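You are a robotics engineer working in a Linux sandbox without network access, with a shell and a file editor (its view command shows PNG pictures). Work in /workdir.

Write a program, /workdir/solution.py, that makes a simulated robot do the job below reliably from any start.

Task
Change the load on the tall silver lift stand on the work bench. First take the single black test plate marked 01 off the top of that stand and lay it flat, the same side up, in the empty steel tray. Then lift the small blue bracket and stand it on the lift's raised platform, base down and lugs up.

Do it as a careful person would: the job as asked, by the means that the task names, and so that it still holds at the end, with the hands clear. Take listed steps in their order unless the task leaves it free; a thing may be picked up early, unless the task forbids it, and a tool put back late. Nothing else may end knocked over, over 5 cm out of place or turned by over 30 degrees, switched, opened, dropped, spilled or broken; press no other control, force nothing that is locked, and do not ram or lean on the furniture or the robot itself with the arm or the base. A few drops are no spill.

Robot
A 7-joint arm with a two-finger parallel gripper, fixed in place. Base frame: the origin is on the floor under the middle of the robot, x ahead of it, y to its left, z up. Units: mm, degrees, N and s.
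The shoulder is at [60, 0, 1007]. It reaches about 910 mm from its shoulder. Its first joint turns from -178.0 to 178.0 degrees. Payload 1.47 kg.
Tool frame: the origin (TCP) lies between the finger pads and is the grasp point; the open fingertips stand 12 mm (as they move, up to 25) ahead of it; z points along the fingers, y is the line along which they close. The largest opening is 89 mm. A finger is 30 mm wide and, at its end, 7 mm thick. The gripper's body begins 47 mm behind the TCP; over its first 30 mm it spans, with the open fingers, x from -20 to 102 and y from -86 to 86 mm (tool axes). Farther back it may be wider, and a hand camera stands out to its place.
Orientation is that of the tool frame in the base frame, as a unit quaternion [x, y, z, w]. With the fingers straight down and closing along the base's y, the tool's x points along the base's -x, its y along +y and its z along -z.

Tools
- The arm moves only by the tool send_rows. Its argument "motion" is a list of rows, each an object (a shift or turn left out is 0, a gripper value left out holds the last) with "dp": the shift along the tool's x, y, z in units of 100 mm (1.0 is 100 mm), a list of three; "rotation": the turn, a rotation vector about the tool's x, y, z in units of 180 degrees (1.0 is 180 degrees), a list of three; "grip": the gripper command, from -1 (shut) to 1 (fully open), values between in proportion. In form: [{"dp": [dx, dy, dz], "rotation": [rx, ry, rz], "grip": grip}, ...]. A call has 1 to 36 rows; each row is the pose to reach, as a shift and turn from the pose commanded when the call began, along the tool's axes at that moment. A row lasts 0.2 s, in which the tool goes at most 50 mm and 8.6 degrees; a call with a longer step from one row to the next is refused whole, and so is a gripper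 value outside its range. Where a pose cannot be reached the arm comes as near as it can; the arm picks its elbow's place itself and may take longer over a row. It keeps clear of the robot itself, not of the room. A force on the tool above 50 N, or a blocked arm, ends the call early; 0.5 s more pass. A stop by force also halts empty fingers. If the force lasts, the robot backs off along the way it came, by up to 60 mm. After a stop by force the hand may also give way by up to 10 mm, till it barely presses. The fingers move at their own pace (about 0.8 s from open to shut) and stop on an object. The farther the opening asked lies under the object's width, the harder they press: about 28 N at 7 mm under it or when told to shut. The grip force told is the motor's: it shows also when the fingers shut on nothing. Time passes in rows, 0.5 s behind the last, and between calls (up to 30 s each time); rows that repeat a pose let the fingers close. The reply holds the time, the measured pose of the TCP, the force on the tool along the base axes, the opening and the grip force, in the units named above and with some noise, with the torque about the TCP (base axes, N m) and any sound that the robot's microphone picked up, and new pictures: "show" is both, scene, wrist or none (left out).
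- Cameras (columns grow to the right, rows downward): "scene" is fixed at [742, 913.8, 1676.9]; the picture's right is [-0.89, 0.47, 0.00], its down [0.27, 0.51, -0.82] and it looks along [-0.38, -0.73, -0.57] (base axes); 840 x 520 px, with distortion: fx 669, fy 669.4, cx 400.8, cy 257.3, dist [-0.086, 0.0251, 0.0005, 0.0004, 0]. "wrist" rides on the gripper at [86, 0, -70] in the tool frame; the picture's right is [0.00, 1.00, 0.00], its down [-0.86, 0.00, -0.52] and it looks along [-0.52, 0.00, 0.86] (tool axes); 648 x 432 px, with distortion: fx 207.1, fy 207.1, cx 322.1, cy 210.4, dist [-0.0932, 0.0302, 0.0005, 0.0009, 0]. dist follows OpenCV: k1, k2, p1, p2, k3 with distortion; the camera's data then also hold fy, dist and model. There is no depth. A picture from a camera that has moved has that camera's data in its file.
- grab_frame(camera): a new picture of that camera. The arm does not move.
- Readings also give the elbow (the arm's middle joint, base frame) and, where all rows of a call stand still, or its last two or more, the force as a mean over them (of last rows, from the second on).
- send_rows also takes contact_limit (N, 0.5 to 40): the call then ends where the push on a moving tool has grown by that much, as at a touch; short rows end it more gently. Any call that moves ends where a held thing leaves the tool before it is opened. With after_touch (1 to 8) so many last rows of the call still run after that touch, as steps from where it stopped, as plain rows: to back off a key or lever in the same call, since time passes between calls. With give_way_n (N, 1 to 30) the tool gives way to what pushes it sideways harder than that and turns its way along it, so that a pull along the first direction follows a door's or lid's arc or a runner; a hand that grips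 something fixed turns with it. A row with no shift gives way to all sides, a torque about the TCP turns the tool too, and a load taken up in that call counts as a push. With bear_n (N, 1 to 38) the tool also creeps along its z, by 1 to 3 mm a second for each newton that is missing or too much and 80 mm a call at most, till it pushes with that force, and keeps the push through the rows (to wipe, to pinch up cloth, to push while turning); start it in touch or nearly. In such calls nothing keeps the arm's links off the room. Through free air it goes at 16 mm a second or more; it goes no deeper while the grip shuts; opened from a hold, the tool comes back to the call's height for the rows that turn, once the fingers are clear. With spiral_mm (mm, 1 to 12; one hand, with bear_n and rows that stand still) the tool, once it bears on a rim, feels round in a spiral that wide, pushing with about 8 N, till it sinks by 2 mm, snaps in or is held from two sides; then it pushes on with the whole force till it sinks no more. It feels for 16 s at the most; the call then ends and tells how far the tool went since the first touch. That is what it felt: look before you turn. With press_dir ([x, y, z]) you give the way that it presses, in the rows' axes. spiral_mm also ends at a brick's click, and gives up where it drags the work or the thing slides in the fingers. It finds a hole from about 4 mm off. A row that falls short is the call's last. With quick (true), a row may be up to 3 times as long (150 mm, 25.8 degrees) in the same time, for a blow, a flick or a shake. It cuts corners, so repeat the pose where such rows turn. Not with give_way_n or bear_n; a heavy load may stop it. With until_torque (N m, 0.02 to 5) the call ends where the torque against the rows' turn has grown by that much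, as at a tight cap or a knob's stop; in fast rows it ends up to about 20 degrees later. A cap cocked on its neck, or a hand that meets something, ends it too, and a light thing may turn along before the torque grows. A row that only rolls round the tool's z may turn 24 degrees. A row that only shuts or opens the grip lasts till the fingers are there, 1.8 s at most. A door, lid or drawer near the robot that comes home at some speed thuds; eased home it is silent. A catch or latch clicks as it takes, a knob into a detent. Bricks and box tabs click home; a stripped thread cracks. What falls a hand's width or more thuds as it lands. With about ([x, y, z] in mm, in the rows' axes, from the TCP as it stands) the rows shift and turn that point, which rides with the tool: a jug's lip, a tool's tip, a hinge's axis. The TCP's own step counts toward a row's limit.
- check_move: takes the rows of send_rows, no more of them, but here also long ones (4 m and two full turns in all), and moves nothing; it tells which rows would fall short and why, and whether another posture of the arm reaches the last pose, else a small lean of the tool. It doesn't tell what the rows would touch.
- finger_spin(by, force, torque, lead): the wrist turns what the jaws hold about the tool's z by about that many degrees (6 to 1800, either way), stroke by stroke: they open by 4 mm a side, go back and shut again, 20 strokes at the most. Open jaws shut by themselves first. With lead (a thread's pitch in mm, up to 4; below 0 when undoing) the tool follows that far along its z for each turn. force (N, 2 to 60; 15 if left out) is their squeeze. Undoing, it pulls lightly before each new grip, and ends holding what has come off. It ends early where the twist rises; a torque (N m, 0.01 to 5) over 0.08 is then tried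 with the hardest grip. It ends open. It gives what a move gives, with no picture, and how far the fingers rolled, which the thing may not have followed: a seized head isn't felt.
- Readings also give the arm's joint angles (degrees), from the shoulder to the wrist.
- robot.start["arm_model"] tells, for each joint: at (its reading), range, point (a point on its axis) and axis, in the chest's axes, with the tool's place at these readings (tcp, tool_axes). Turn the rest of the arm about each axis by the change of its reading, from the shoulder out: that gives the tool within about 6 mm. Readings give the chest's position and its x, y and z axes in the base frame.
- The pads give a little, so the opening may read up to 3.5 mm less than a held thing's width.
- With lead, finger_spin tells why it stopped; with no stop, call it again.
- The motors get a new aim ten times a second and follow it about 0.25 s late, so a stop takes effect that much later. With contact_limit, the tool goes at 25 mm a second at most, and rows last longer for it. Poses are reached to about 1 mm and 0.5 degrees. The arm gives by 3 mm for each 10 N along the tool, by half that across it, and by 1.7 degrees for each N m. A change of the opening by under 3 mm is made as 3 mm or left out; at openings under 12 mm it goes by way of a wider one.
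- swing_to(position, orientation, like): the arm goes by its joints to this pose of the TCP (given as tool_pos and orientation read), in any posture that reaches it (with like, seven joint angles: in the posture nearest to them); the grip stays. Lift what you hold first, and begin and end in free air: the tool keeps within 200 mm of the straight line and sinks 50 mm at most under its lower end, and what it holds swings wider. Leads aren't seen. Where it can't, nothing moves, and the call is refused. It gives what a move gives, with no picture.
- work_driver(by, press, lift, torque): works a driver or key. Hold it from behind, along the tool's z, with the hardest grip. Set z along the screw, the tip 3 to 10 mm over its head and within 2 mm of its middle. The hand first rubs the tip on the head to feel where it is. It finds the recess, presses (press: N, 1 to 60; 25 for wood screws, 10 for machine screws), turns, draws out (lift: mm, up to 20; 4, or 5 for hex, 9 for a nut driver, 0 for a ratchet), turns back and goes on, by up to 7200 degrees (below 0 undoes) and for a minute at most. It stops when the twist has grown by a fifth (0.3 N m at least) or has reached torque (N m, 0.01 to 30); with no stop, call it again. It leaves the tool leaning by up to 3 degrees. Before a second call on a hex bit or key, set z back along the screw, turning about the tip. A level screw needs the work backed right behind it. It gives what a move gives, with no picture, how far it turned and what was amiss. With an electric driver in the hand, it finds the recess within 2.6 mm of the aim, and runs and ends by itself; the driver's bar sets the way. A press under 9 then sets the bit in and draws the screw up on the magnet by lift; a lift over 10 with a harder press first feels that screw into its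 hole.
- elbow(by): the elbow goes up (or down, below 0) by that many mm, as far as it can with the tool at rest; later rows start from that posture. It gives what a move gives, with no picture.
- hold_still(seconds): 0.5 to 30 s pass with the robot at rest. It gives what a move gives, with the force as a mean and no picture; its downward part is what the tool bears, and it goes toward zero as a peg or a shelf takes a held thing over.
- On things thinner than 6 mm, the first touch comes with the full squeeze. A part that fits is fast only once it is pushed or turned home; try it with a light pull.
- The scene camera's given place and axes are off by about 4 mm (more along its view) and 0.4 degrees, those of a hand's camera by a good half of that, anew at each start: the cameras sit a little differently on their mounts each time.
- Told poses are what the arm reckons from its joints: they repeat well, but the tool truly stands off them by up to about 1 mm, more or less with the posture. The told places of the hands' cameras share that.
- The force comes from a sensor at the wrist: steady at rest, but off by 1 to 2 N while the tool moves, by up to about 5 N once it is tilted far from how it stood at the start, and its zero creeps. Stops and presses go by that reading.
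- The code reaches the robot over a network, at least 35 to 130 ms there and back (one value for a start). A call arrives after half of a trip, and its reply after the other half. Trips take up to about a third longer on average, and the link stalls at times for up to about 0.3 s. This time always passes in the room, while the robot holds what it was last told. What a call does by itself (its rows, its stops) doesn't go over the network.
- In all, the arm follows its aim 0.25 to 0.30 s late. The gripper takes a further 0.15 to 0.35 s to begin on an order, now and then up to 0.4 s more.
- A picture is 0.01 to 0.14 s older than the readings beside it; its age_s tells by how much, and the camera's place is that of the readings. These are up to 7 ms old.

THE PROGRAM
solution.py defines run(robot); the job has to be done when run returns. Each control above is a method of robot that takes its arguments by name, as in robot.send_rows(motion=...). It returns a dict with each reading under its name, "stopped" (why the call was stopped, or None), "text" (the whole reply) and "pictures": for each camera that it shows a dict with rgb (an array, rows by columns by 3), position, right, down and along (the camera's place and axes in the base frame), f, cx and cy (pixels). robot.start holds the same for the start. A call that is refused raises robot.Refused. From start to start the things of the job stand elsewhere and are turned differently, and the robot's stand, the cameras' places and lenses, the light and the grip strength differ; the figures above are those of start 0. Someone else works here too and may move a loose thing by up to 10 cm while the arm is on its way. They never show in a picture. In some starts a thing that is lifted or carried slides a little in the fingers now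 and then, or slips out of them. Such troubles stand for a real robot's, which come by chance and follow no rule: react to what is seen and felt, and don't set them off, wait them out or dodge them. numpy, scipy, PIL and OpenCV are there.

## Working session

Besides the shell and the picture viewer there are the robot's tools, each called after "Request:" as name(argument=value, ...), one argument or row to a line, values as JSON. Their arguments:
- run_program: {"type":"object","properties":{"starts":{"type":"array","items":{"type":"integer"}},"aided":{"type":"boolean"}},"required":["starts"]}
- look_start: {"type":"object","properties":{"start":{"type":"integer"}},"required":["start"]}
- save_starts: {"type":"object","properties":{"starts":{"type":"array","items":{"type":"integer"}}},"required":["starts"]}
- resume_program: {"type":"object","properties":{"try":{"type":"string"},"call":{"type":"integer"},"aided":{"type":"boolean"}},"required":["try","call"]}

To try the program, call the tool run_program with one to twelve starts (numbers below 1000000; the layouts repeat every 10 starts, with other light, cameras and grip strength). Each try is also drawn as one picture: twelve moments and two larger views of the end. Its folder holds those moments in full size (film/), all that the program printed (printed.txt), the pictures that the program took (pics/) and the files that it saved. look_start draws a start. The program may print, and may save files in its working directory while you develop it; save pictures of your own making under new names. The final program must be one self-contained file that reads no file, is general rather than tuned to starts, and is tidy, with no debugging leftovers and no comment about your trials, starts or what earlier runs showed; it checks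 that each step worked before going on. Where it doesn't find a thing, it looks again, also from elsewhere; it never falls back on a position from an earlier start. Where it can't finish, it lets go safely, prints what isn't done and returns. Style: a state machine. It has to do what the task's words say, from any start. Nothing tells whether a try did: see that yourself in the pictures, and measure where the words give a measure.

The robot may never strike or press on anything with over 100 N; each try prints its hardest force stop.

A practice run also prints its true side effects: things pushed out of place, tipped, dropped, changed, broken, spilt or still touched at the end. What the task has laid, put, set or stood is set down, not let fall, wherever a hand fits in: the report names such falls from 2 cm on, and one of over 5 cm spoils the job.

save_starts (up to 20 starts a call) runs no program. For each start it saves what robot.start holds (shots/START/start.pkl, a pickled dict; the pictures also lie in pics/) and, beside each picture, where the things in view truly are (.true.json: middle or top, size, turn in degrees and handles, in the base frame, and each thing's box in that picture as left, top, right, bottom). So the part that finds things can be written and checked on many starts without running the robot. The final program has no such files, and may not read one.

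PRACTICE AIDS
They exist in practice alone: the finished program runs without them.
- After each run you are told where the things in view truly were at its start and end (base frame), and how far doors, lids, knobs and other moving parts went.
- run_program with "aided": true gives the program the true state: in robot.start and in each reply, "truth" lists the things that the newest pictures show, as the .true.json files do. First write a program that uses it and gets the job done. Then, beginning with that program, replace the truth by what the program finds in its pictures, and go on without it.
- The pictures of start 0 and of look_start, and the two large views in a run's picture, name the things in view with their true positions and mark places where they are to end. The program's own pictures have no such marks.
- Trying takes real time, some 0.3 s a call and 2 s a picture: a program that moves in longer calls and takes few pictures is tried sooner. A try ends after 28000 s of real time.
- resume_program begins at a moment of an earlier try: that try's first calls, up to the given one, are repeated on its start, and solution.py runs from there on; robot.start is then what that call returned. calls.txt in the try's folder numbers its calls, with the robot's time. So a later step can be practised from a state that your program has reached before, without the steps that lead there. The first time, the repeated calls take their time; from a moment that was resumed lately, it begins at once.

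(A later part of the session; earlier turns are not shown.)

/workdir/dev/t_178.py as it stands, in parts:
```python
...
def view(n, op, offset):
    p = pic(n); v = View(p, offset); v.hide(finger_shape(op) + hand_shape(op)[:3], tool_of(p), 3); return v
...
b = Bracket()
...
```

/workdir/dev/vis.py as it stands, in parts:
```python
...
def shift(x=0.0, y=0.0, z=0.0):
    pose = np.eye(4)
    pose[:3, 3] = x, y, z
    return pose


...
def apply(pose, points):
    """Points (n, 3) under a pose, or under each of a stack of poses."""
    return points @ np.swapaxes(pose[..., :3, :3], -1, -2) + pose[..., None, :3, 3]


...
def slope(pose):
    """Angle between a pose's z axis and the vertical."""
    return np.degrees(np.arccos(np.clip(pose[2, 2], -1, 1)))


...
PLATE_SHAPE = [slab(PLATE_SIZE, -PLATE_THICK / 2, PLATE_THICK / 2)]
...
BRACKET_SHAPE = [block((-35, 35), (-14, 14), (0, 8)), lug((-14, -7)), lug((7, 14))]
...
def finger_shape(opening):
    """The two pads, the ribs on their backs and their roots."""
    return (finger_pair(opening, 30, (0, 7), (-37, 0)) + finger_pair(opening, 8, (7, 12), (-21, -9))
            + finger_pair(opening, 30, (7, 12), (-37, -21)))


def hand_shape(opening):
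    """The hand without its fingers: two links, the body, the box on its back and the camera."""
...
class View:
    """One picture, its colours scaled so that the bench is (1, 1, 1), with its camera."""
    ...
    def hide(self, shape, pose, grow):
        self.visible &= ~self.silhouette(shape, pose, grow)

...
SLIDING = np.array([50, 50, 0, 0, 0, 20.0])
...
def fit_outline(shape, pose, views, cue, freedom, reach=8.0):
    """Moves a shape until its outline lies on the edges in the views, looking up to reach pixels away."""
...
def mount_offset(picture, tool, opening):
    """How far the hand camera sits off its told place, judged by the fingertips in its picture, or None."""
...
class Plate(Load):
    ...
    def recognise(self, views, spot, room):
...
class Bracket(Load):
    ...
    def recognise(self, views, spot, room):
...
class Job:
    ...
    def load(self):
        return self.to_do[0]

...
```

```bash
cd /workdir; grep -v '^    send_\|^    swing\|^$' runs/060_start178/printed.txt | cut -c1-220 | head -120
```

```text
>> survey
      OFFSET [1.44, 0.49, -4.86] 88.8 camera in tool [84.81, -0.46, -69.87]
    view 001 
      OFFSET [1.43, 0.64, -4.77] 88.8 camera in tool [84.87, -0.48, -69.81]
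    view 002 
<< survey cpu 3.7 the test plate [ 597.3  519.5 1213.8] yaw 45.4 slope 0.0 TRUE [597.0, 514.0, 1216.0] -43.0 tilt 0 [1213.0, 1218.0]
   tray [200.  424.3 900. ] yaw 170.1 slope 0.0  TRUE [204.0, 421.0, 903.0] 170.0 tilt None None lift [ 597.3  519.5 1211.3] yaw 45.4 slope 0.0
>> pick
   PLAN pick az 45 tilt 45 width 80.0 at [-0.3  0.   7. ] cost 1.86 J [43.  0.  0. 89.  2. 46. -3.]
      OFFSET [1.5, 0.54, -4.9] 86.0 camera in tool [84.88, -0.53, -69.97]
    view 003 
      fit refit_load colour support 0.99 seen 1.00 moved [6.  1.1]
<< refit_load cpu 0.1 the test plate [ 594.8  514.  1213.8] yaw 46.5 slope 0.0 TRUE [597.0, 514.0, 1216.0] -43.0 tilt 0 [1213.0, 1218.0]
      OFFSET [1.53, 0.75, -5.28] 86.0 camera in tool [84.85, -0.5, -69.6]
    view 004 
      fit refit_load colour support 0.97 seen 1.00 moved [1.4 0.7]
<< refit_load cpu 0.2 the test plate [ 595.6  513.5 1214.9] yaw 47.2 slope 0.0 TRUE [597.0, 514.0, 1216.0] -43.0 tilt 0 [1213.0, 1218.0]
<< pick cpu 4.5 the test plate [ 595.6  513.5 1214.9] yaw 47.2 slope 0.0 TRUE [512.0, 422.0, 1258.0] -43.0 tilt 1 [1255.0, 1261.0]
>> carry
   PLAN place final True [200.4 424.1 925.1] az 170 tilt 45 cost 0.63 J [  52.    6.   -2.   96.   39.  102. -120.]
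      fit measure_hold colour support 0.99 seen 0.76 moved [8.7 7.8]
      fit measure_hold colour support 0.99 seen 0.76 moved [2.7 7.7]
      fit measure_hold colour support 0.99 seen 0.76 moved [13.3  7.5]
    view 005 held [198.7 425.  939.1] yaw 170.1 slope 7.4 change [[6.7, -0.0, -5.6], [-0.0, -7.8, 0.0]] TRUE [201.0, 426.0, 941.0] 80.0 tilt 8 [932.0, 949.0]
      fit refit_tray yellow support 0.86 seen 0.38 moved [5.6 0.2]
   tray [202.9 419.5 900. ] yaw 169.9 slope 0.0  TRUE [204.0, 421.0, 903.0] 170.0 tilt None None lift [ 595.6  513.5 1212.4] yaw 47.2 slope 0.0
<< carry cpu 0.5 the test plate [ 595.6  513.5 1214.9] yaw 47.2 slope 0.0 TRUE [204.0, 420.0, 940.0] 80.0 tilt 1 [937.0, 944.0]
>> lower
<< lower cpu 0.0 the test plate [202.9 419.5 905.5] yaw 169.9 slope 0.0 TRUE [206.0, 421.0, 906.0] 80.0 tilt 0 [904.0, 909.0]
>> check
      OFFSET [0.62, 1.74, -5.11] 86.0 camera in tool [85.31, 0.1, -69.38]
    view 006 
      fit check colour support 1.00 seen 1.00 moved [0.5 0.1]
      fit refit_tray yellow support 0.91 seen 0.56 moved [0.3 0.4]
   tray [202.6 419.6 900. ] yaw 170.3 slope 0.0  TRUE [204.0, 421.0, 903.0] 170.0 tilt None None lift [ 595.6  513.5 1212.4] yaw 47.2 slope 0.0
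<< check cpu 0.2 the test plate [203.3 419.6 905.5] yaw 170.0 slope 0.0 TRUE [206.0, 421.0, 906.0] 80.0 tilt 0 [904.0, 909.0]
>> inspect
    view 007 
    view 008 
      fit refit_tray yellow support 0.86 seen 1.00 moved [0.3 0.6]
   tray [202.9 419.9 900. ] yaw 169.6 slope 0.0  TRUE [204.0, 421.0, 903.0] 170.0 tilt None None lift [ 595.6  513.5 1212.4] yaw 47.2 slope 0.0
      fit <genexpr> warmth support 0.95 seen 1.00 moved [0.6 6.2]
      fit <genexpr> warmth support 0.95 seen 1.00 moved [ 0.6 13.8]
      fit <genexpr> warmth support 0.36 seen 1.00 moved [3.2 6.7]
      fit <genexpr> warmth support 0.33 seen 1.00 moved [1.3 5.7]
      fit <genexpr> warmth support 0.29 seen 1.00 moved [1.1 4.8]
      fit <genexpr> warmth support 0.30 seen 1.00 moved [ 4.  12.4]
      fit <genexpr> warmth support 0.52 seen 1.00 moved [1.  5.2]
      fit <genexpr> warmth support 0.48 seen 1.00 moved [4.4 6.5]
      fit <genexpr> warmth support 0.53 seen 1.00 moved [ 3.9 14.8]
      fit <genexpr> warmth support 0.47 seen 1.00 moved [ 3.6 13.4]
      match_bracket 0.89 [319.7 270.2 900. ] yaw 146.2 slope 0.0
<< inspect cpu 2.0 the blue bracket [319.7 270.2 900. ] yaw 146.2 slope 0.0 TRUE [321.0, 270.0, 919.0] -34.0 tilt 0 [900.0, 938.0]
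>> pick
   PLAN pick az 146 tilt 50 width 28 at [-8.2  0.  29.9] cost 2.12 J [  22.   -3.   -3.  108.   39.  107. -126.]
    view 009 
      fit refit_load warmth support 1.00 seen 1.00 moved [1.1 0.5]
<< refit_load cpu 0.1 the blue bracket [318.6 270.1 900. ] yaw 146.8 slope 0.0 TRUE [321.0, 270.0, 919.0] -34.0 tilt 0 [900.0, 938.0]
      fit measure_hold warmth support 1.00 seen 0.55 moved [20.1  2. ]
      fit measure_hold warmth support 1.00 seen 0.56 moved [10.1  0.1]
      fit measure_hold warmth support 1.00 seen 0.59 moved [0.9 1.4]
    view 010 held [318.8 270.6 945.4] yaw 146.2 slope 2.1 change [[13.5, -0.0, -14.7], [-0.0, 2.0, 0.0]] TRUE [321.0, 271.0, 965.0] -33.0 tilt 0 [946.0, 984.0]
<< pick cpu 4.5 the blue bracket [318.6 270.1 900. ] yaw 146.8 slope 0.0 TRUE [321.0, 271.0, 965.0] -33.0 tilt 0 [946.0, 984.0]
>> lower
<< lower cpu 0.0 the blue bracket [318.6 270.1 900. ] yaw 146.8 slope 0.0 TRUE [321.0, 270.0, 919.0] -33.0 tilt 0 [900.0, 938.0]
>> inspect
    view 011 
    view 012 
      fit refit_tray yellow support 0.69 seen 0.96 moved [0.3 0.2]
   tray [202.6 419.9 900. ] yaw 169.5 slope 0.0  TRUE [204.0, 421.0, 903.0] 170.0 tilt None None lift [ 595.6  513.5 1212.4] yaw 47.2 slope 0.0
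      fit <genexpr> warmth support 0.90 seen 1.00 moved [0.6 7. ]
      fit <genexpr> warmth support 0.89 seen 1.00 moved [ 0.2 13. ]
      fit <genexpr> warmth support 0.36 seen 1.00 moved [0.8 7. ]
      fit <genexpr> warmth support 0.40 seen 1.00 moved [0.8 6.2]
      fit <genexpr> warmth support 0.27 seen 1.00 moved [0.8 3.9]
      fit <genexpr> warmth support 0.23 seen 1.00 moved [3.8 0.9]
      fit <genexpr> warmth support 0.53 seen 1.00 moved [2.6 5.1]
      fit <genexpr> warmth support 0.48 seen 1.00 moved [ 3.  12.4]
      fit <genexpr> warmth support 0.54 seen 1.00 moved [ 5.3 14.4]
      fit <genexpr> warmth support 0.52 seen 1.00 moved [5.5 7.3]
      match_bracket 0.90 [319.1 269.5 900. ] yaw 147.0 slope 0.0
<< inspect cpu 2.3 the blue bracket [319.1 269.5 900. ] yaw 147.0 slope 0.0 TRUE [321.0, 270.0, 919.0] -33.0 tilt 0 [900.0, 938.0]
>> pick
   PLAN pick az 147 tilt 50 width 28 at [-8.2  0.  29.9] cost 2.11 J [  22.   -3.   -3.  107.   39.  107. -127.]
    view 013 
      fit refit_load warmth support 1.00 seen 1.00 moved [0.7 0.4]
<< refit_load cpu 0.1 the blue bracket [318.6 270.  900. ] yaw 147.4 slope 0.0 TRUE [321.0, 270.0, 919.0] -33.0 tilt 0 [900.0, 938.0]
      fit measure_hold warmth support 1.00 seen 0.40 moved [2.6 0.7]
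      fit measure_hold warmth support 1.00 seen 0.40 moved [8.  1.3]
      fit measure_hold warmth support 1.00 seen 0.40 moved [18.4  2. ]
    view 014 held [318.  270.9 963.8] yaw 147.4 slope 0.5 change [[1.9, -0.0, -1.9], [-0.0, -0.7, -0.0]] TRUE [321.0, 270.0, 984.0] -33.0 tilt 3 [963.0, 1004.0]
<< pick cpu 4.3 the blue bracket [318.6 270.  900. ] yaw 147.4 slope 0.0 TRUE [321.0, 270.0, 984.0] -33.0 tilt 3 [963.0, 1004.0]
>> carry
   PLAN place final True [ 589.4  507.4 1244.7] az 47 tilt 50 cost 0.79 J [42. -4.  0. 93.  6. 42. -8.]
      fit measure_hold warmth support 0.95 seen 0.38 moved [1.6 2. ]
      fit measure_hold warmth support 0.95 seen 0.38 moved [11.1  2.1]
      fit measure_hold warmth support 0.95 seen 0.37 moved [21.6  2.3]
    view 015 held [ 511.   420.9 1255.6] yaw 47.3 slope 2.0 change [[1.7, -0.0, 2.0], [0.0, -2.0, -0.0]] TRUE [512.0, 420.0, 1276.0] -133.0 tilt 3 [1255.0, 1296.0]
      fit refit_platform colour support 1.00 seen 1.00 moved [2.2 2.3]
   tray [202.6 419.9 900. ] yaw 169.5 slope 0.0  TRUE [204.0, 421.0, 903.0] 170.0 tilt None None lift [ 595.6  515.2 1210.9] yaw 44.9 slope 0.0
<< carry cpu 0.4 the blue bracket [318.6 270.  900. ] yaw 147.4 slope 0.0 TRUE [597.0, 515.0, 1263.0] -136.0 tilt 0 [1243.0, 1282.0]
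>> lower
<< lower cpu 0.0 the blue bracket [ 595.6  515.2 1210.9] yaw 44.9 slope 0.0 TRUE [597.0, 515.0, 1232.0] -135.0 tilt 0 [1213.0, 1251.0]
>> check
    view 016 
    view 017 
      fit check warmth support 0.98 seen 1.00 moved [2.  0.4]
<< check cpu 0.2 the blue bracket [ 594.8  516.  1212.6] yaw 45.3 slope 0.0 TRUE [597.0, 515.0, 1232.0] -135.0 tilt 0 [1213.0, 1251.0]
>> review
    view 018 
    view 019 
      fit refit_tray yellow support 0.99 seen 1.00 moved [5.2 0.7]
   tray [199.5 424.1 900. ] yaw 170.1 slope 0.0  TRUE [204.0, 421.0, 903.0] 170.0 tilt None None lift [ 595.6  515.2 1210.9] yaw 44.9 slope 0.0
      fit review colour support 1.00 seen 1.00 moved [4.2 0.2]
      fit review warmth support 0.99 seen 0.62 moved [1. 0.]
<< review cpu 0.3 the blue bracket [ 594.8  516.  1212.6] yaw 45.3 slope 0.0 TRUE [597.0, 515.0, 1232.0] -135.0 tilt 0 [1213.0, 1251.0]
 END {'SURVEY': 1, 'INSPECT': 2, 'PICK': 3, 'CARRY': 2, 'LOWER': 3, 'CHECK': 2, 'REVIEW': 1} todo []                                                                                                                        
```

```bash
cd /workdir/dev; ls -d ../runs/*/ | while read d; do n=$(ls $d/v_*.pkl 2>/dev/null | wc -l); [ $n -gt 24 ] && echo -n "$(basename $d):$n "; done; echo; cat > t_cam.py <<'E'
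import sys, glob, pickle, numpy as np
from vis import *
np.set_printoptions(precision=2, suppress=True, linewidth=170)
for f in sorted(glob.glob(f'/workdir/runs/{sys.argv[1]}/v_*.pkl')):
    d = pickle.load(open(f, 'rb')); p = d['pic']; t = d['tool']
    c = shift(*p['position']); c[:3, :3] = np.array([p['right'], p['down'], p['along']]).T
    m = np.linalg.inv(t) @ c
    nominal = np.array([[0, 1, 0], [-0.8572, 0, -0.515], [-0.515, 0, 0.8572]]).T
    rot = Rotation.from_matrix(m[:3, :3] @ nominal.T).as_rotvec(degrees=True)
    o = mount_offset(p, t, d['opening']) if not d['held'] and d['opening'] > 84 else None
    e = m[:3, 3] - (86, 0, -70)
    print(f[-7:-4], 'in tool', e, 'in base', t[:3, :3] @ e, 'rot', rot, 'base', t[:3, :3] @ rot, 'x', t[:3, 0], '' if o is None else f'off {o} mount {m[:3, 3] + m[:3, :3] @ o}')
E
python3 t_cam.py 060_start178
```

```text
008_start0:212 008_start5:41 008_start6:29 011_start2:58 011_start7:48 013_start12:27 014_start27:32 017_start30:129 017_start31:32 017_start32:35 017_start33:35 017_start34:28 018_start47:27 019_start30:44 019_start37:78 019_start38:44 019_start39:45 020_start37:36 020_start43:32 020_start44:106 020_start45:47 020_start50:28 020_start51:34 020_start52:37 020_start54:145 020_start55:36 020_start56:33 021_start44:73 021_start54:26 021_start58:28 021_start59:26 021_start60:28 021_start61:30 021_start63:41 021_start64:33 021_start65:30 021_start66:45 021_start67:32 024_start121:31 028_start70:38 028_start73:28 028_start74:52 028_start75:27 028_start76:47 028_start77:42 028_start78:46 028_start79:26 028_start81:104 029_start74:36 030_start78:29 033_start74:40 034_start74:38 035_start80:33 035_start82:25 035_start83:33 035_start84:29 035_start85:34 035_start87:31 035_start88:52 035_start89:25 036_start90:32 036_start91:29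 036_start96:26 048_start139:26 049_start202:25 049_start206:30 049_start207:40 053_start147:48 053_start149:48 053_start151:53 053_start153:51 053_start155:48 054_start152:56 056_start152:50 
001 in tool [-1.19 -0.46  0.13] in base [-0.94 -0.07 -0.87] rot [ 0.13 -0.25 -0.02] base [-0.06  0.25  0.1 ] x [0.64 0.42 0.65] off [ 1.44  0.49 -4.86] mount [ 86.92   0.99 -74.28]
002 in tool [-1.13 -0.48  0.19] in base [-0.86 -0.23 -0.87] rot [ 0.08 -0.24  0.06] base [-0.11  0.23  0.01] x [0.52 0.57 0.64] off [ 1.43  0.64 -4.77] mount [ 86.8    0.96 -74.22]
003 in tool [-1.12 -0.53  0.03] in base [-0.92 -0.17 -0.82] rot [ 0.13 -0.2   0.02] base [-0.07  0.22  0.08] x [0.5  0.5  0.71] off [ 1.5   0.54 -4.9 ] mount [ 86.96   0.98 -74.44]
004 in tool [-1.15 -0.5   0.4 ] in base [-0.73 -0.04 -1.1 ] rot [ 0.11 -0.2   0.08] base [-0.05  0.24  0.02] x [0.48 0.52 0.71] off [ 1.53  0.75 -5.28] mount [ 86.94   1.04 -74.51]
005 in tool [-0.98  0.13  0.68] in base [ 0.23  0.09 -1.18] rot [ 0.12  0.11 -0.03] base [-0.05  0.12  0.11] x [-0.7   0.12  0.71] 
006 in tool [-0.69  0.1   0.62] in base [ 0.18  0.07 -0.91] rot [ 0.09  0.09 -0.06] base [-0.02  0.09  0.11] x [-0.78  0.14  0.61] off [ 0.62  1.74 -5.11] mount [ 86.45   0.72 -74.66]
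007 in tool [-0.71 -0.54  0.8 ] in base [-0.56  0.02 -1.06] rot [ 0.16 -0.17  0.05] base [-0.13  0.2   0.06] x [0.2  0.79 0.58] 
008 in tool [-0.77 -0.46  0.49] in base [-0.86 -0.23 -0.49] rot [ 0.14 -0.2  -0.03] base [-0.04  0.24  0.03] x [0.7  0.72 0.  ] off [ 1.37  1.16 -5.  ] mount [ 86.83   0.92 -74.39]
009 in tool [-0.76  0.17  0.61] in base [ 0.11  0.13 -0.97] rot [ 0.14 -0.01  0.05] base [-0.11  0.06  0.07] x [-0.53  0.36  0.77] 
010 in tool [-0.68 -0.12  0.85] in base [-0.24  0.02 -1.07] rot [ 0.08 -0.07  0.07] base [-0.12  0.    0.01] x [-0.54  0.36  0.76] 
011 in tool [-0.27 -0.8   0.56] in base [-0.8  -0.12 -0.61] rot [ 0.04 -0.12 -0.01] base [-0.12 -0.    0.03] x [-0.23  0.79  0.57] 
012 in tool [-0.3  -0.54  0.73] in base [-0.6   0.16 -0.73] rot [ 0.15 -0.32 -0.11] base [-0.12  0.33  0.11] x [0.69 0.72 0.  ] off [ 1.3   1.49 -4.74] mount [ 86.89   0.77 -74.1 ]
013 in tool [-0.8   0.22  0.72] in base [ 0.08  0.2  -1.07] rot [ 0.13 -0.02  0.14] base [-0.17  0.08  0.01] x [-0.54  0.35  0.77] 
014 in tool [-0.54  0.03  0.72] in base [-0.16  0.14 -0.88] rot [ 0.07 -0.04  0.02] base [-0.07 -0.    0.04] x [-0.54  0.35  0.77] 
015 in tool [-1.34 -0.13  0.06] in base [-0.65 -0.51 -1.06] rot [ 0.12 -0.24 -0.  ] base [-0.13  0.22  0.09] x [0.44 0.47 0.76] 
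016 in tool [-1.17 -0.62 -0.1 ] in base [-1.05 -0.17 -0.8 ] rot [ 0.02 -0.2   0.1 ] base [-0.08  0.2  -0.05] x [0.48 0.47 0.74] 
017 in tool [-1.21 -0.46  0.2 ] in base [-0.8  -0.14 -1.03] rot [ 0.15 -0.34  0.05] base [-0.14  0.34  0.07] x [0.48 0.47 0.74] 
018 in tool [-1.09 -0.62  0.17] in base [-0.95  0.07 -0.83] rot [ 0.08 -0.27 -0.01] base [-0.12  0.26  0.06] x [0.61 0.46 0.64] off [ 1.48  0.58 -4.72] mount [ 86.86   0.86 -74.16]
019 in tool [-1.17 -0.59  0.02] in base [-1.02 -0.31 -0.77] rot [ 0.2  -0.25 -0.03] base [-0.1   0.27  0.15] x [0.49 0.59 0.64] off [ 1.56  0.51 -4.6 ] mount [ 86.78   0.99 -74.18]
```

```bash
cd /workdir/dev; cat >> t_178.py <<'E'
print('===')
off = np.array([1.44, 0.55, -4.88])
for a, c, h in ((104, 111, 125), (131, 136, 148), (153, 161, 176), (182, 187, 198), (213, 216, 221)):
    views = [view(n, 88.7, off) for n in (a, c)]
    pose = b.recognise(views, np.array([566, 450, 914.]), room)
    out = []
    for fr in (SLIDING, np.array([50, 50, 1, 0, 0, 20.]), np.array([50, 50, 2, 0, 0, 20.])):
        fit = fit_outline(BRACKET_SHAPE, pose, [view(h, 48, off)], 'warmth', fr, 12); out.append(f'{fit.support:.2f} {np.round(apply(fit.pose, np.array([[0, 0, 19.]]))[0], 1)}')
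    print(h, ' | '.join(out))
E
python3 t_178.py vis | sed -n '/===/,$p'; python3 t_cam.py 049_start207 | cut -c1-250 | head -42
```

```text
===
125 0.58 [566.5 448.1 914. ] | 0.96 [569.7 450.4 910.6] | 0.97 [570.4 450.8 910. ]
148 0.54 [566.8 448.1 914. ] | 0.97 [569.9 450.3 910.6] | 0.98 [570.6 450.9 909.8]
176 0.55 [566.6 447.9 914. ] | 0.97 [569.9 450.4 910.3] | 0.99 [570.6 450.8 909.6]
198 0.52 [566.4 448.1 914. ] | 0.98 [569.8 450.4 910.3] | 0.99 [570.6 450.9 909.5]
221 0.51 [566.7 448.2 914. ] | 0.98 [569.8 450.6 910.3] | 0.99 [570.7 451.2 909.6]
001 in tool [-0.86  0.52  0.03] in base [-0.22 -0.8  -0.58] rot [-0.04 -0.1  -0.  ] base [-0.09  0.06 -0.02] x [0.62 0.45 0.64] off [-0.79  2.6   1.08] mount [ 82.35  -0.27 -70.38]
002 in tool [-1.03  0.27  0.35] in base [-0.42 -0.46 -0.93] rot [-0.06 -0.04  0.04] base [-0.03  0.03 -0.07] x [0.71 0.29 0.64] off [-0.44  2.72  0.65] mount [ 82.31  -0.18 -70.5 ]
003 in tool [-1.08  0.73  0.26] in base [-0.01 -1.09 -0.77] rot [ 0.05 -0.12 -0.01] base [-0.06  0.11  0.04] x [0.59 0.63 0.5 ] off [-0.87  2.63  0.47] mount [ 82.42  -0.14 -70.7 ]
004 in tool [-0.76  0.25 -0.46] in base [-0.42 -0.82  0.02] rot [-0.03 -0.07  0.09] base [-0.03  0.06 -0.09] x [0.59 0.63 0.5 ] off [-0.35  2.53  1.23] mount [ 82.43  -0.1  -70.71]
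005 in tool [-0.65  0.32  0.32] in base [ 0.   -0.47 -0.63] rot [-0.06 -0.15  0.03] base [-0.13  0.08 -0.06] x [0.55 0.61 0.57] off [-0.52  2.81  0.97] mount [ 82.44  -0.21 -70.31]
006 in tool [-0.87  0.4  -0.3 ] in base [-0.13 -0.74 -0.66] rot [-0.02 -0.13 -0.08] base [-0.15  0.02  0.02] x [0.28 0.32 0.91] off [-0.74  2.36  1.38] mount [ 82.39  -0.34 -70.34]
007 in tool [-0.88  0.3  -0.23] in base [-0.23 -0.85 -0.38] rot [-0.08 -0.01 -0.01] base [-0.05 -0.05 -0.05] x [0.44 0.63 0.64] off [-0.63  2.58  1.23] mount [ 82.27  -0.33 -70.51]
008 in tool [-1.02  0.6   0.46] in base [ 0.03 -0.77 -1.01] rot [-0.14 -0.12  0.04] base [-0.14  0.04 -0.12] x [0.57 0.51 0.64] off [-0.91  2.63  0.66] mount [ 82.39  -0.32 -70.33]
009 in tool [-1.18  0.1   0.12] in base [ 0.3  -0.6  -0.98] rot [-0.14 -0.18  0.03] base [-0.15 -0.12 -0.13] x [-0.19  0.61  0.77] off [-0.54  2.32  0.99] mount [ 82.33  -0.44 -70.23]
010 in tool [-1.39  0.8   0.13] in base [-0.2  -0.91 -1.32] rot [ 0.02 -0.11 -0.04] base [-0.06  0.1   0.04] x [0.4  0.13 0.91] off [-1.01  2.18  0.65] mount [ 82.41  -0.21 -70.44]
011 in tool [-0.87  0.72  0.16] in base [ 0.24 -0.81 -0.76] rot [-0.01 -0.15  0.02] base [-0.11  0.1  -0.02] x [0.43 0.49 0.76] off [-0.83  2.56  0.52] mount [ 82.67  -0.11 -70.72]
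012 in tool [-0.98  0.33  0.35] in base [ 0.01 -0.49 -0.98] rot [-0.04 -0.19 -0.07] base [-0.19  0.06  0.01] x [0.43 0.47 0.77] 
013 in tool [-0.75  0.26  0.73] in base [ 0.07 -0.32 -1.02] rot [-0.11 -0.14  0.02] base [-0.16  0.03 -0.08] x [0.54 0.62 0.58] off [-0.57  2.96  0.59] mount [ 82.42  -0.3  -70.29]
014 in tool [-0.48  0.51  0.27] in base [ 0.06 -0.7  -0.27] rot [-0.06 -0.17  0.04] base [-0.17  0.07 -0.04] x [0.66 0.75 0.  ] off [-0.71  2.88  1.12] mount [ 82.47  -0.2  -70.26]
015 in tool [-0.22  0.61  0.69] in base [-0.11 -0.78 -0.52] rot [ 0.02 -0.21  0.1 ] base [ 0.01  0.18 -0.15] x [0.99 0.12 0.04] off [-0.56  3.29  0.56] mount [ 82.68   0.04 -70.54]
016 in tool [-0.09  0.51  0.9 ] in base [ 0.03 -0.72 -0.74] rot [-0.07 -0.15  0.1 ] base [-0.08  0.11 -0.14] x [0.99 0.13 0.04] 
017 in tool [-0.19  0.17  0.11] in base [-0.22 -0.04 -0.16] rot [ 0.01 -0.07  0.01] base [ 0.05  0.05 -0.01] x [ 0.77 -0.58  0.25] 
018 in tool [-0.04  0.73  0.46] in base [-0.36 -0.64 -0.46] rot [ 0.02 -0.12  0.1 ] base [ 0.11  0.07 -0.09] x [ 0.77 -0.57  0.27] off [-0.76  3.47  0.85] mount [ 82.55  -0.04 -70.6 ]
019 in tool [-0.58  0.25  0.74] in base [-0.07 -0.25 -0.94] rot [-0.03 -0.19 -0.05] base [-0.04  0.19  0.02] x [ 0.82 -0.07  0.57] off [-0.56  3.05  0.64] mount [ 82.48  -0.3  -70.29]
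020 in tool [-0.64  0.32  1.27] in base [-0.66 -0.26 -1.27] rot [-0.04 -0.13  0.08] base [-0.03  0.14 -0.08] x [ 1.  -0.1  0. ] off [-0.43  3.4   0.12] mount [ 82.39  -0.11 -70.39]
021 in tool [-0.35 -0.03  0.54] in base [ 0.04 -0.01 -0.64] rot [ 0.05 -0.19  0.1 ] base [ 0.21  0.   -0.06] x [ 0.4  -0.71  0.58] 
022 in tool [-0.36  0.25  0.42] in base [-0.19 -0.17 -0.55] rot [ 0.02 -0.01  0.06] base [ 0.04 -0.03 -0.04] x [ 0.65 -0.5   0.58] off [-0.29  3.42  0.87] mount [ 82.26  -0.04 -70.59]
023 in tool [-0.31  0.03  0.42] in base [-0.31  0.01 -0.42] rot [-0.07  0.02  0.06] base [-0.07 -0.01 -0.06] x [ 0.99 -0.12 -0.  ] off [-0.21  3.51  0.91] mount [ 82.21  -0.18 -70.6 ]
024 in tool [0.19 0.53 0.54] in base [ 0.33 -0.53 -0.47] rot [-0.09 -0.15  0.1 ] base [-0.06  0.15 -0.12] x [0.97 0.01 0.26] off [-0.67  3.71  1.18] mount [ 82.41  -0.15 -70.37]
025 in tool [-0.57  0.24  0.52] in base [-0.09 -0.22 -0.78] rot [-0.01 -0.12  0.04] base [ 0.08  0.09 -0.04] x [ 0.56 -0.32  0.77] off [-0.28  3.12  0.56] mount [ 82.46  -0.05 -70.6 ]
026 in tool [-0.18  0.27  0.74] in base [-0.09 -0.37 -0.71] rot [ 0.07 -0.06  0.07] base [ 0.1  -0.05 -0.01] x [ 0.41 -0.71  0.57] 
027 in tool [-0.39  0.04  0.46] in base [-0.06  0.03 -0.6 ] rot [ 0.06 -0.07 -0.  ] base [ 0.09 -0.01  0.04] x [ 0.39 -0.72  0.57] 
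028 in tool [-0.32  0.58  0.36] in base [-0.05 -0.58 -0.48] rot [ 0.02 -0.08 -0.05] base [-0.02  0.08  0.05] x [0.82 0.01 0.57] off [-0.81  3.29  0.99] mount [ 82.35  -0.23 -70.49]
029 in tool [-0.1   0.22  0.3 ] in base [-0.1  -0.22 -0.3 ] rot [-0.09 -0.09  0.01] base [-0.09  0.09 -0.01] x [1.   0.01 0.  ] off [-0.51  3.42  1.22] mount [ 82.34  -0.3  -70.42]
030 in tool [-0.54 -0.03  0.73] in base [ 0.02  0.04 -0.91] rot [ 0.03 -0.09  0.06] base [ 0.1  -0.01 -0.03] x [ 0.39 -0.72  0.57] 
031 in tool [-0.14  0.08  0.47] in base [ 0.   -0.18 -0.47] rot [-0.   -0.09  0.02] base [ 0.08  0.03 -0.02] x [ 0.39 -0.72  0.57] 
032 in tool [-0.11  0.13  0.45] in base [ 0.09 -0.2  -0.43] rot [-0.04 -0.15  0.02] base [ 0.05  0.14 -0.04] x [ 0.71 -0.4   0.57] off [-0.36  3.42  1.  ] mount [ 82.45  -0.24 -70.46]
033 in tool [-0.14  0.86  0.33] in base [-0.13 -0.87 -0.33] rot [-0.06 -0.07  0.04] base [-0.06  0.07 -0.04] x [ 1.    0.01 -0.  ] off [-1.09  3.45  1.06] mount [ 82.36  -0.23 -70.55]
034 in tool [-0.33  0.22  0.31] in base [-0.24 -0.02 -0.45] rot [ 0.03 -0.1   0.06] base [ 0.12 -0.   -0.03] x [ 0.39 -0.72  0.58] 
035 in tool [-0.42  0.21  0.71] in base [-0.15 -0.16 -0.82] rot [ 0.05 -0.1   0.1 ] base [ 0.14 -0.03 -0.06] x [ 0.39 -0.72  0.58] 
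036 in tool [-0.66  0.37 -0.  ] in base [-0.1  -0.65 -0.37] rot [-0.01 -0.03  0.08] base [ 0.    0.04 -0.08] x [0.56 0.61 0.57] 
037 in tool [-1.13  0.37  0.25] in base [-0.29 -0.83 -0.84] rot [-0.08 -0.17  0.  ] base [-0.17  0.07 -0.05] x [0.58 0.59 0.56] 
038 in tool [-0.55  0.41  0.2 ] in base [ 0.05 -0.54 -0.47] rot [-0.05 -0.14  0.  ] base [-0.13  0.07 -0.03] x [0.58 0.59 0.56] 
039 in tool [-1.01  0.22  0.03] in base [-0.25 -0.74 -0.67] rot [-0.15 -0.13  0.09] base [-0.14  0.03 -0.16] x [0.44 0.63 0.65] off [-0.48  2.4   1.04] mount [ 82.4   -0.26 -70.32]
040 in tool [-0.9   0.25  0.13] in base [-0.3  -0.59 -0.68] rot [-0.11 -0.11 -0.01] base [-0.15  0.02 -0.06] x [0.58 0.5  0.64] off [-0.64  2.58  0.99] mount [ 82.38  -0.39 -70.35]
```

```bash
cd /workdir/dev; cat > t_refit.py <<'E'
import sys, glob, pickle, numpy as np
from vis import *
np.set_printoptions(precision=2, suppress=True, linewidth=170)
rows = []
for run in sorted(glob.glob('/workdir/runs/0[2-6]*/')):
    files = sorted(glob.glob(run + 'v_*.pkl'))
    if not files: continue
    mounts, offs = [], []
    for f in files:
        d = pickle.load(open(f, 'rb')); p, t = d['pic'], d['tool']
        if not d['held'] and d['opening'] > 84 and len(offs) < 5:
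            o = mount_offset(p, t, d['opening'])
            if o is not None:
                offs.append(o); mounts.append(apply(np.linalg.inv(t), View(p, o).origin[None])[0])
        if 'refit_load' not in d.get('state', []) or not offs: continue
        cands = [(n, k, s, c) for n, k, s, c in (('black test plate', 'plate', PLATE_SHAPE, 'colour'), ('small blue bracket', 'bracket', BRACKET_SHAPE, 'warmth')) if d[k] is not None]
        n, k, shape, cue = min(cands, key=lambda c: np.linalg.norm((d[c[1]] - t)[:3, 3]))
        pose = d[k]; tr = d['truth'].get(n)
        if tr is None or pose[2, 3] > 1100: continue
        mid = lambda P: apply(P, np.array([[0, 0, 19. * (k == 'bracket')]]))[0]
        true = np.array(tr['centre'])
        if np.linalg.norm(mid(pose) - true) > 12: continue
        res = []
        for mode in ('old', 'mount'):
            v = View(p, np.median(offs, 0))
            if mode == 'mount': v.origin = apply(t, np.median(mounts, 0)[None])[0]
            v.hide(finger_shape(d['opening']) + hand_shape(d['opening'])[:3], t, 3)
            for z in (0, 0.5, 1, 2):
                fit = fit_outline(shape, pose, [v], cue, np.array([50, 50, z, 0, 0, 20.]), 12)
                res.append([fit.support, *(mid(fit.pose) - true)])
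        rows.append((f[14:], k, res, slope(pose), View(p).axes[2, 2]))
pickle.dump(rows, open('/tmp/refit.pkl', 'wb'))
E
time python3 t_refit.py; python3 - <<'E'
import pickle, numpy as np
np.set_printoptions(precision=2, suppress=True, linewidth=170)
rows = pickle.load(open('/tmp/refit.pkl', 'rb'))
for k in ('plate', 'bracket'):
    R = np.array([r[2] for r in rows if r[1] == k]); print(k, len(R))
    for i, name in enumerate([f'{m} z{z}' for m in ('old', 'mount') for z in (0, .5, 1, 2)]):
        e = np.hypot(R[:, i, 1], R[:, i, 2])
        print(f'  {name:10s} support mean {R[:, i, 0].mean():.3f} <0.65: {(R[:, i, 0] < .65).sum():3d} <0.8: {(R[:, i, 0] < .8).sum():3d}  xy err median {np.median(e):.2f} p90 {np.percentile(e, 90):.2f} p98 {np.percentile(e, 98):.2f}  z mean {R[:, i, 3].mean():.2f} sd {R[:, i, 3].std():.2f}')
E
```

```text
plate 62
  old z0     support mean 0.976 <0.65:   0 <0.8:   1  xy err median 0.76 p90 1.59 p98 1.90  z mean -0.27 sd 0.71
  old z0.5   support mean 0.976 <0.65:   0 <0.8:   1  xy err median 0.72 p90 1.56 p98 1.90  z mean -0.34 sd 0.66
  old z1     support mean 0.977 <0.65:   0 <0.8:   1  xy err median 0.76 p90 1.67 p98 2.19  z mean -0.36 sd 0.75
  old z2     support mean 0.977 <0.65:   0 <0.8:   1  xy err median 0.79 p90 1.68 p98 2.19  z mean -0.38 sd 0.80
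  mount z0   support mean 0.974 <0.65:   0 <0.8:   1  xy err median 0.94 p90 1.50 p98 2.43  z mean -0.27 sd 0.71
  mount z0.5 support mean 0.976 <0.65:   0 <0.8:   1  xy err median 0.91 p90 1.57 p98 2.06  z mean -0.28 sd 0.63
  mount z1   support mean 0.976 <0.65:   0 <0.8:   1  xy err median 0.92 p90 1.64 p98 1.99  z mean -0.29 sd 0.71
  mount z2   support mean 0.979 <0.65:   0 <0.8:   0  xy err median 0.93 p90 1.65 p98 2.42  z mean -0.32 sd 0.80
bracket 213
  old z0     support mean 0.970 <0.65:   5 <0.8:   9  xy err median 0.85 p90 1.81 p98 4.96  z mean -0.06 sd 0.48
  old z0.5   support mean 0.971 <0.65:   5 <0.8:   9  xy err median 0.85 p90 1.88 p98 4.83  z mean -0.41 sd 0.52
  old z1     support mean 0.972 <0.65:   5 <0.8:   9  xy err median 0.87 p90 1.92 p98 4.05  z mean -0.93 sd 0.70
  old z2     support mean 0.973 <0.65:   6 <0.8:  10  xy err median 0.89 p90 2.02 p98 3.82  z mean -1.44 sd 1.07
  mount z0   support mean 0.970 <0.65:   5 <0.8:  10  xy err median 0.67 p90 1.64 p98 4.28  z mean -0.06 sd 0.48
  mount z0.5 support mean 0.971 <0.65:   5 <0.8:  10  xy err median 0.70 p90 1.76 p98 4.33  z mean -0.40 sd 0.50
  mount z1   support mean 0.972 <0.65:   5 <0.8:  10  xy err median 0.75 p90 1.87 p98 3.80  z mean -0.92 sd 0.68
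  mount z2   support mean 0.972 <0.65:   6 <0.8:  10  xy err median 0.76 p90 2.07 p98 4.86  z mean -1.43 sd 1.06
real	1m22.232s
user	1m16.788s
sys	0m3.126s
```

```bash
cd /workdir/dev; python3 - <<'E'
import pickle, numpy as np
np.set_printoptions(precision=2, suppress=True, linewidth=200)
rows = pickle.load(open('/tmp/refit.pkl', 'rb'))
for r in rows:
    R = np.array(r[2])
    if R[:, 0].min() < 0.85: print(r[0], r[1], 'slope %.0f' % r[3], 'look z %.2f' % r[4], R[:, 0], 'err', R[0, 1:], R[6, 1:])
print(np.histogram([r[4] for r in rows if r[1] == 'bracket'], np.arange(-1, 0.01, 0.1))[0])
E
cat simrun.sh; grep -n "offset" sim.py dbg.py x_*.py t_*.py | head -30
```

```text
020_start43/v_011.pkl plate slope 0 look z -0.86 [0.75 0.7  0.72 0.69 0.71 0.69 0.7  0.82] err [ 0.18 -0.68  0.5 ] [ 0.86 -1.52 -0.88]
020_start52/v_029.pkl bracket slope 131 look z -0.94 [0.82 0.8  0.8  0.8  0.82 0.82 0.8  0.8 ] err [0.85 2.1  0.32] [ 0.39  1.62 -0.49]
020_start54/v_020.pkl bracket slope 78 look z -0.84 [0.7 0.7 0.7 0.7 0.7 0.7 0.7 0.7] err [ 0.06  0.86 -2.52] [-0.54  1.98 -2.47]
021_start44/v_030.pkl bracket slope 85 look z -0.89 [0.83 0.84 0.83 0.81 0.84 0.82 0.82 0.82] err [-1.72  0.73 -3.22] [-2.51  2.82 -4.45]
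021_start44/v_031.pkl bracket slope 85 look z -0.89 [0.75 0.78 0.78 0.76 0.78 0.78 0.78 0.76] err [-1.32  0.93 -3.22] [-2.58  2.66 -4.48]
021_start44/v_037.pkl bracket slope 90 look z -0.93 [0.67 0.67 0.67 0.64 0.67 0.67 0.68 0.65] err [-0.03 -0.11 -2.  ] [-0.25  0.68 -1.83]
021_start62/v_007.pkl plate slope 21 look z -0.99 [0.85 0.86 0.87 0.92 0.85 0.86 0.87 0.92] err [1.39 0.28 0.9 ] [ 1.16 -0.06  0.48]
028_start79/v_020.pkl bracket slope 0 look z -0.92 [0.85 0.85 0.85 0.91 0.78 0.78 0.8  0.86] err [ 2.25 -0.77  0.  ] [ 1.79 -0.1  -0.25]
054_start152/v_005.pkl bracket slope 90 look z -0.41 [0.36 0.37 0.37 0.36 0.36 0.36 0.36 0.37] err [ 5.81 -0.92  0.  ] [ 4.72 -1.28 -0.14]
054_start152/v_008.pkl bracket slope 90 look z -0.41 [0.35 0.36 0.37 0.36 0.36 0.35 0.36 0.37] err [ 5.48 -1.35  0.  ] [ 5.04 -1.55  0.6 ]
054_start152/v_011.pkl bracket slope 90 look z -0.41 [0.33 0.34 0.35 0.39 0.33 0.34 0.37 0.38] err [ 7.37 -3.39  0.  ] [ 3.65 -1.12 -0.6 ]
054_start152/v_014.pkl bracket slope 90 look z -0.40 [0.32 0.34 0.37 0.44 0.32 0.35 0.37 0.44] err [-0.59  7.54  0.  ] [-0.97 10.57  2.34]
054_start152/v_017.pkl bracket slope 134 look z -0.41 [0.32 0.32 0.29 0.24 0.3  0.34 0.29 0.23] err [14.28 -7.72  3.29] [14.93 -8.45  3.73]
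056_start152/v_015.pkl bracket slope 134 look z -0.70 [0.76 0.76 0.76 0.77 0.77 0.76 0.76 0.77] err [ 0.94  0.01 -0.71] [-0.51 -0.11 -1.71]
056_start152/v_044.pkl bracket slope 0 look z -0.78 [0.83 0.84 0.87 0.86 0.84 0.84 0.86 0.86] err [-0.7  -1.47  0.  ] [-0.49 -0.61 -1.27]
[182  13   2   1   0  14   1   0   0   0]
#!/bin/bash
cd /workdir; m=$(( ($1+$2)/2 ))
python3 dev/sim.py $1 $m > /tmp/s1.txt 2>&1 & python3 dev/sim.py $m $2 > /tmp/s2.txt 2>&1; wait
cat /tmp/s1.txt /tmp/s2.txt | grep -c '^fine'; cat /tmp/s1.txt /tmp/s2.txt | grep -v '^fine' | tr -d "'" | sed 's/\.0//g' | cut -c1-220
dbg.py:15:                  offsets=list(rig.offsets), truth=dict(TRUTH), state=list(LAST['state']), lift=rig.room.lift, tray=rig.room.tray,
dbg.py:63:    if who not in ('mount_offset', '<listcomp>', 'match_bracket', 'find_rectangle'): print(f'      fit {who} {cue} support {f.support:.2f} seen {f.seen:.2f} moved {np.round(distance(pose, f.pose), 1)}')
x_few.py:2:_mo = mount_offset
x_few.py:3:def mount_offset(picture, tool, opening):
t_178.py:14:    p = pic(n); o = mount_offset(p, tool_of(p), 88.7); print(n, o if o is None else np.round(o, 2))
t_178.py:17:for offset in (np.zeros(3), off):
t_178.py:18:    views = [View(pic(n), offset) for n in (104, 111)]
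t_178.py:21:    print('offset', np.round(offset, 1), ov, np.round(apply(pose, np.array([[0, 0, 19.]])), 1))
t_178.py:23:        v = View(pic(n), offset)
t_178.py:32:    for op in (84, 85, 85.8, 86.5, 87.5): print(n, op, np.round(mount_offset(p, tool_of(p), op), 2))
t_178.py:33:def view(n, op, offset):
t_178.py:34:    p = pic(n); v = View(p, offset); v.hide(finger_shape(op) + hand_shape(op)[:3], tool_of(p), 3); return v
t_cam.py:10:    o = mount_offset(p, t, d['opening']) if not d['held'] and d['opening'] > 84 else None
t_fuzz.py:34:    attempt('mount', lambda: V.mount_offset(p, d['tool'], d['opening']))
t_hold.py:9:    v = View(d['pic'], np.median(d['offsets'], axis=0) if d['offsets'] else (0, 0, 0))
t_hold.py:10:    v.hide(finger_shape(op) + hand_shape(op)[:3], tool, 3 if d['offsets'] else 9)
t_refit.py:12:            o = mount_offset(p, t, d['opening'])
t_shape.py:12:    off = np.median(d['offsets'], axis=0) if d['offsets'] else (0, 0, 0)
```

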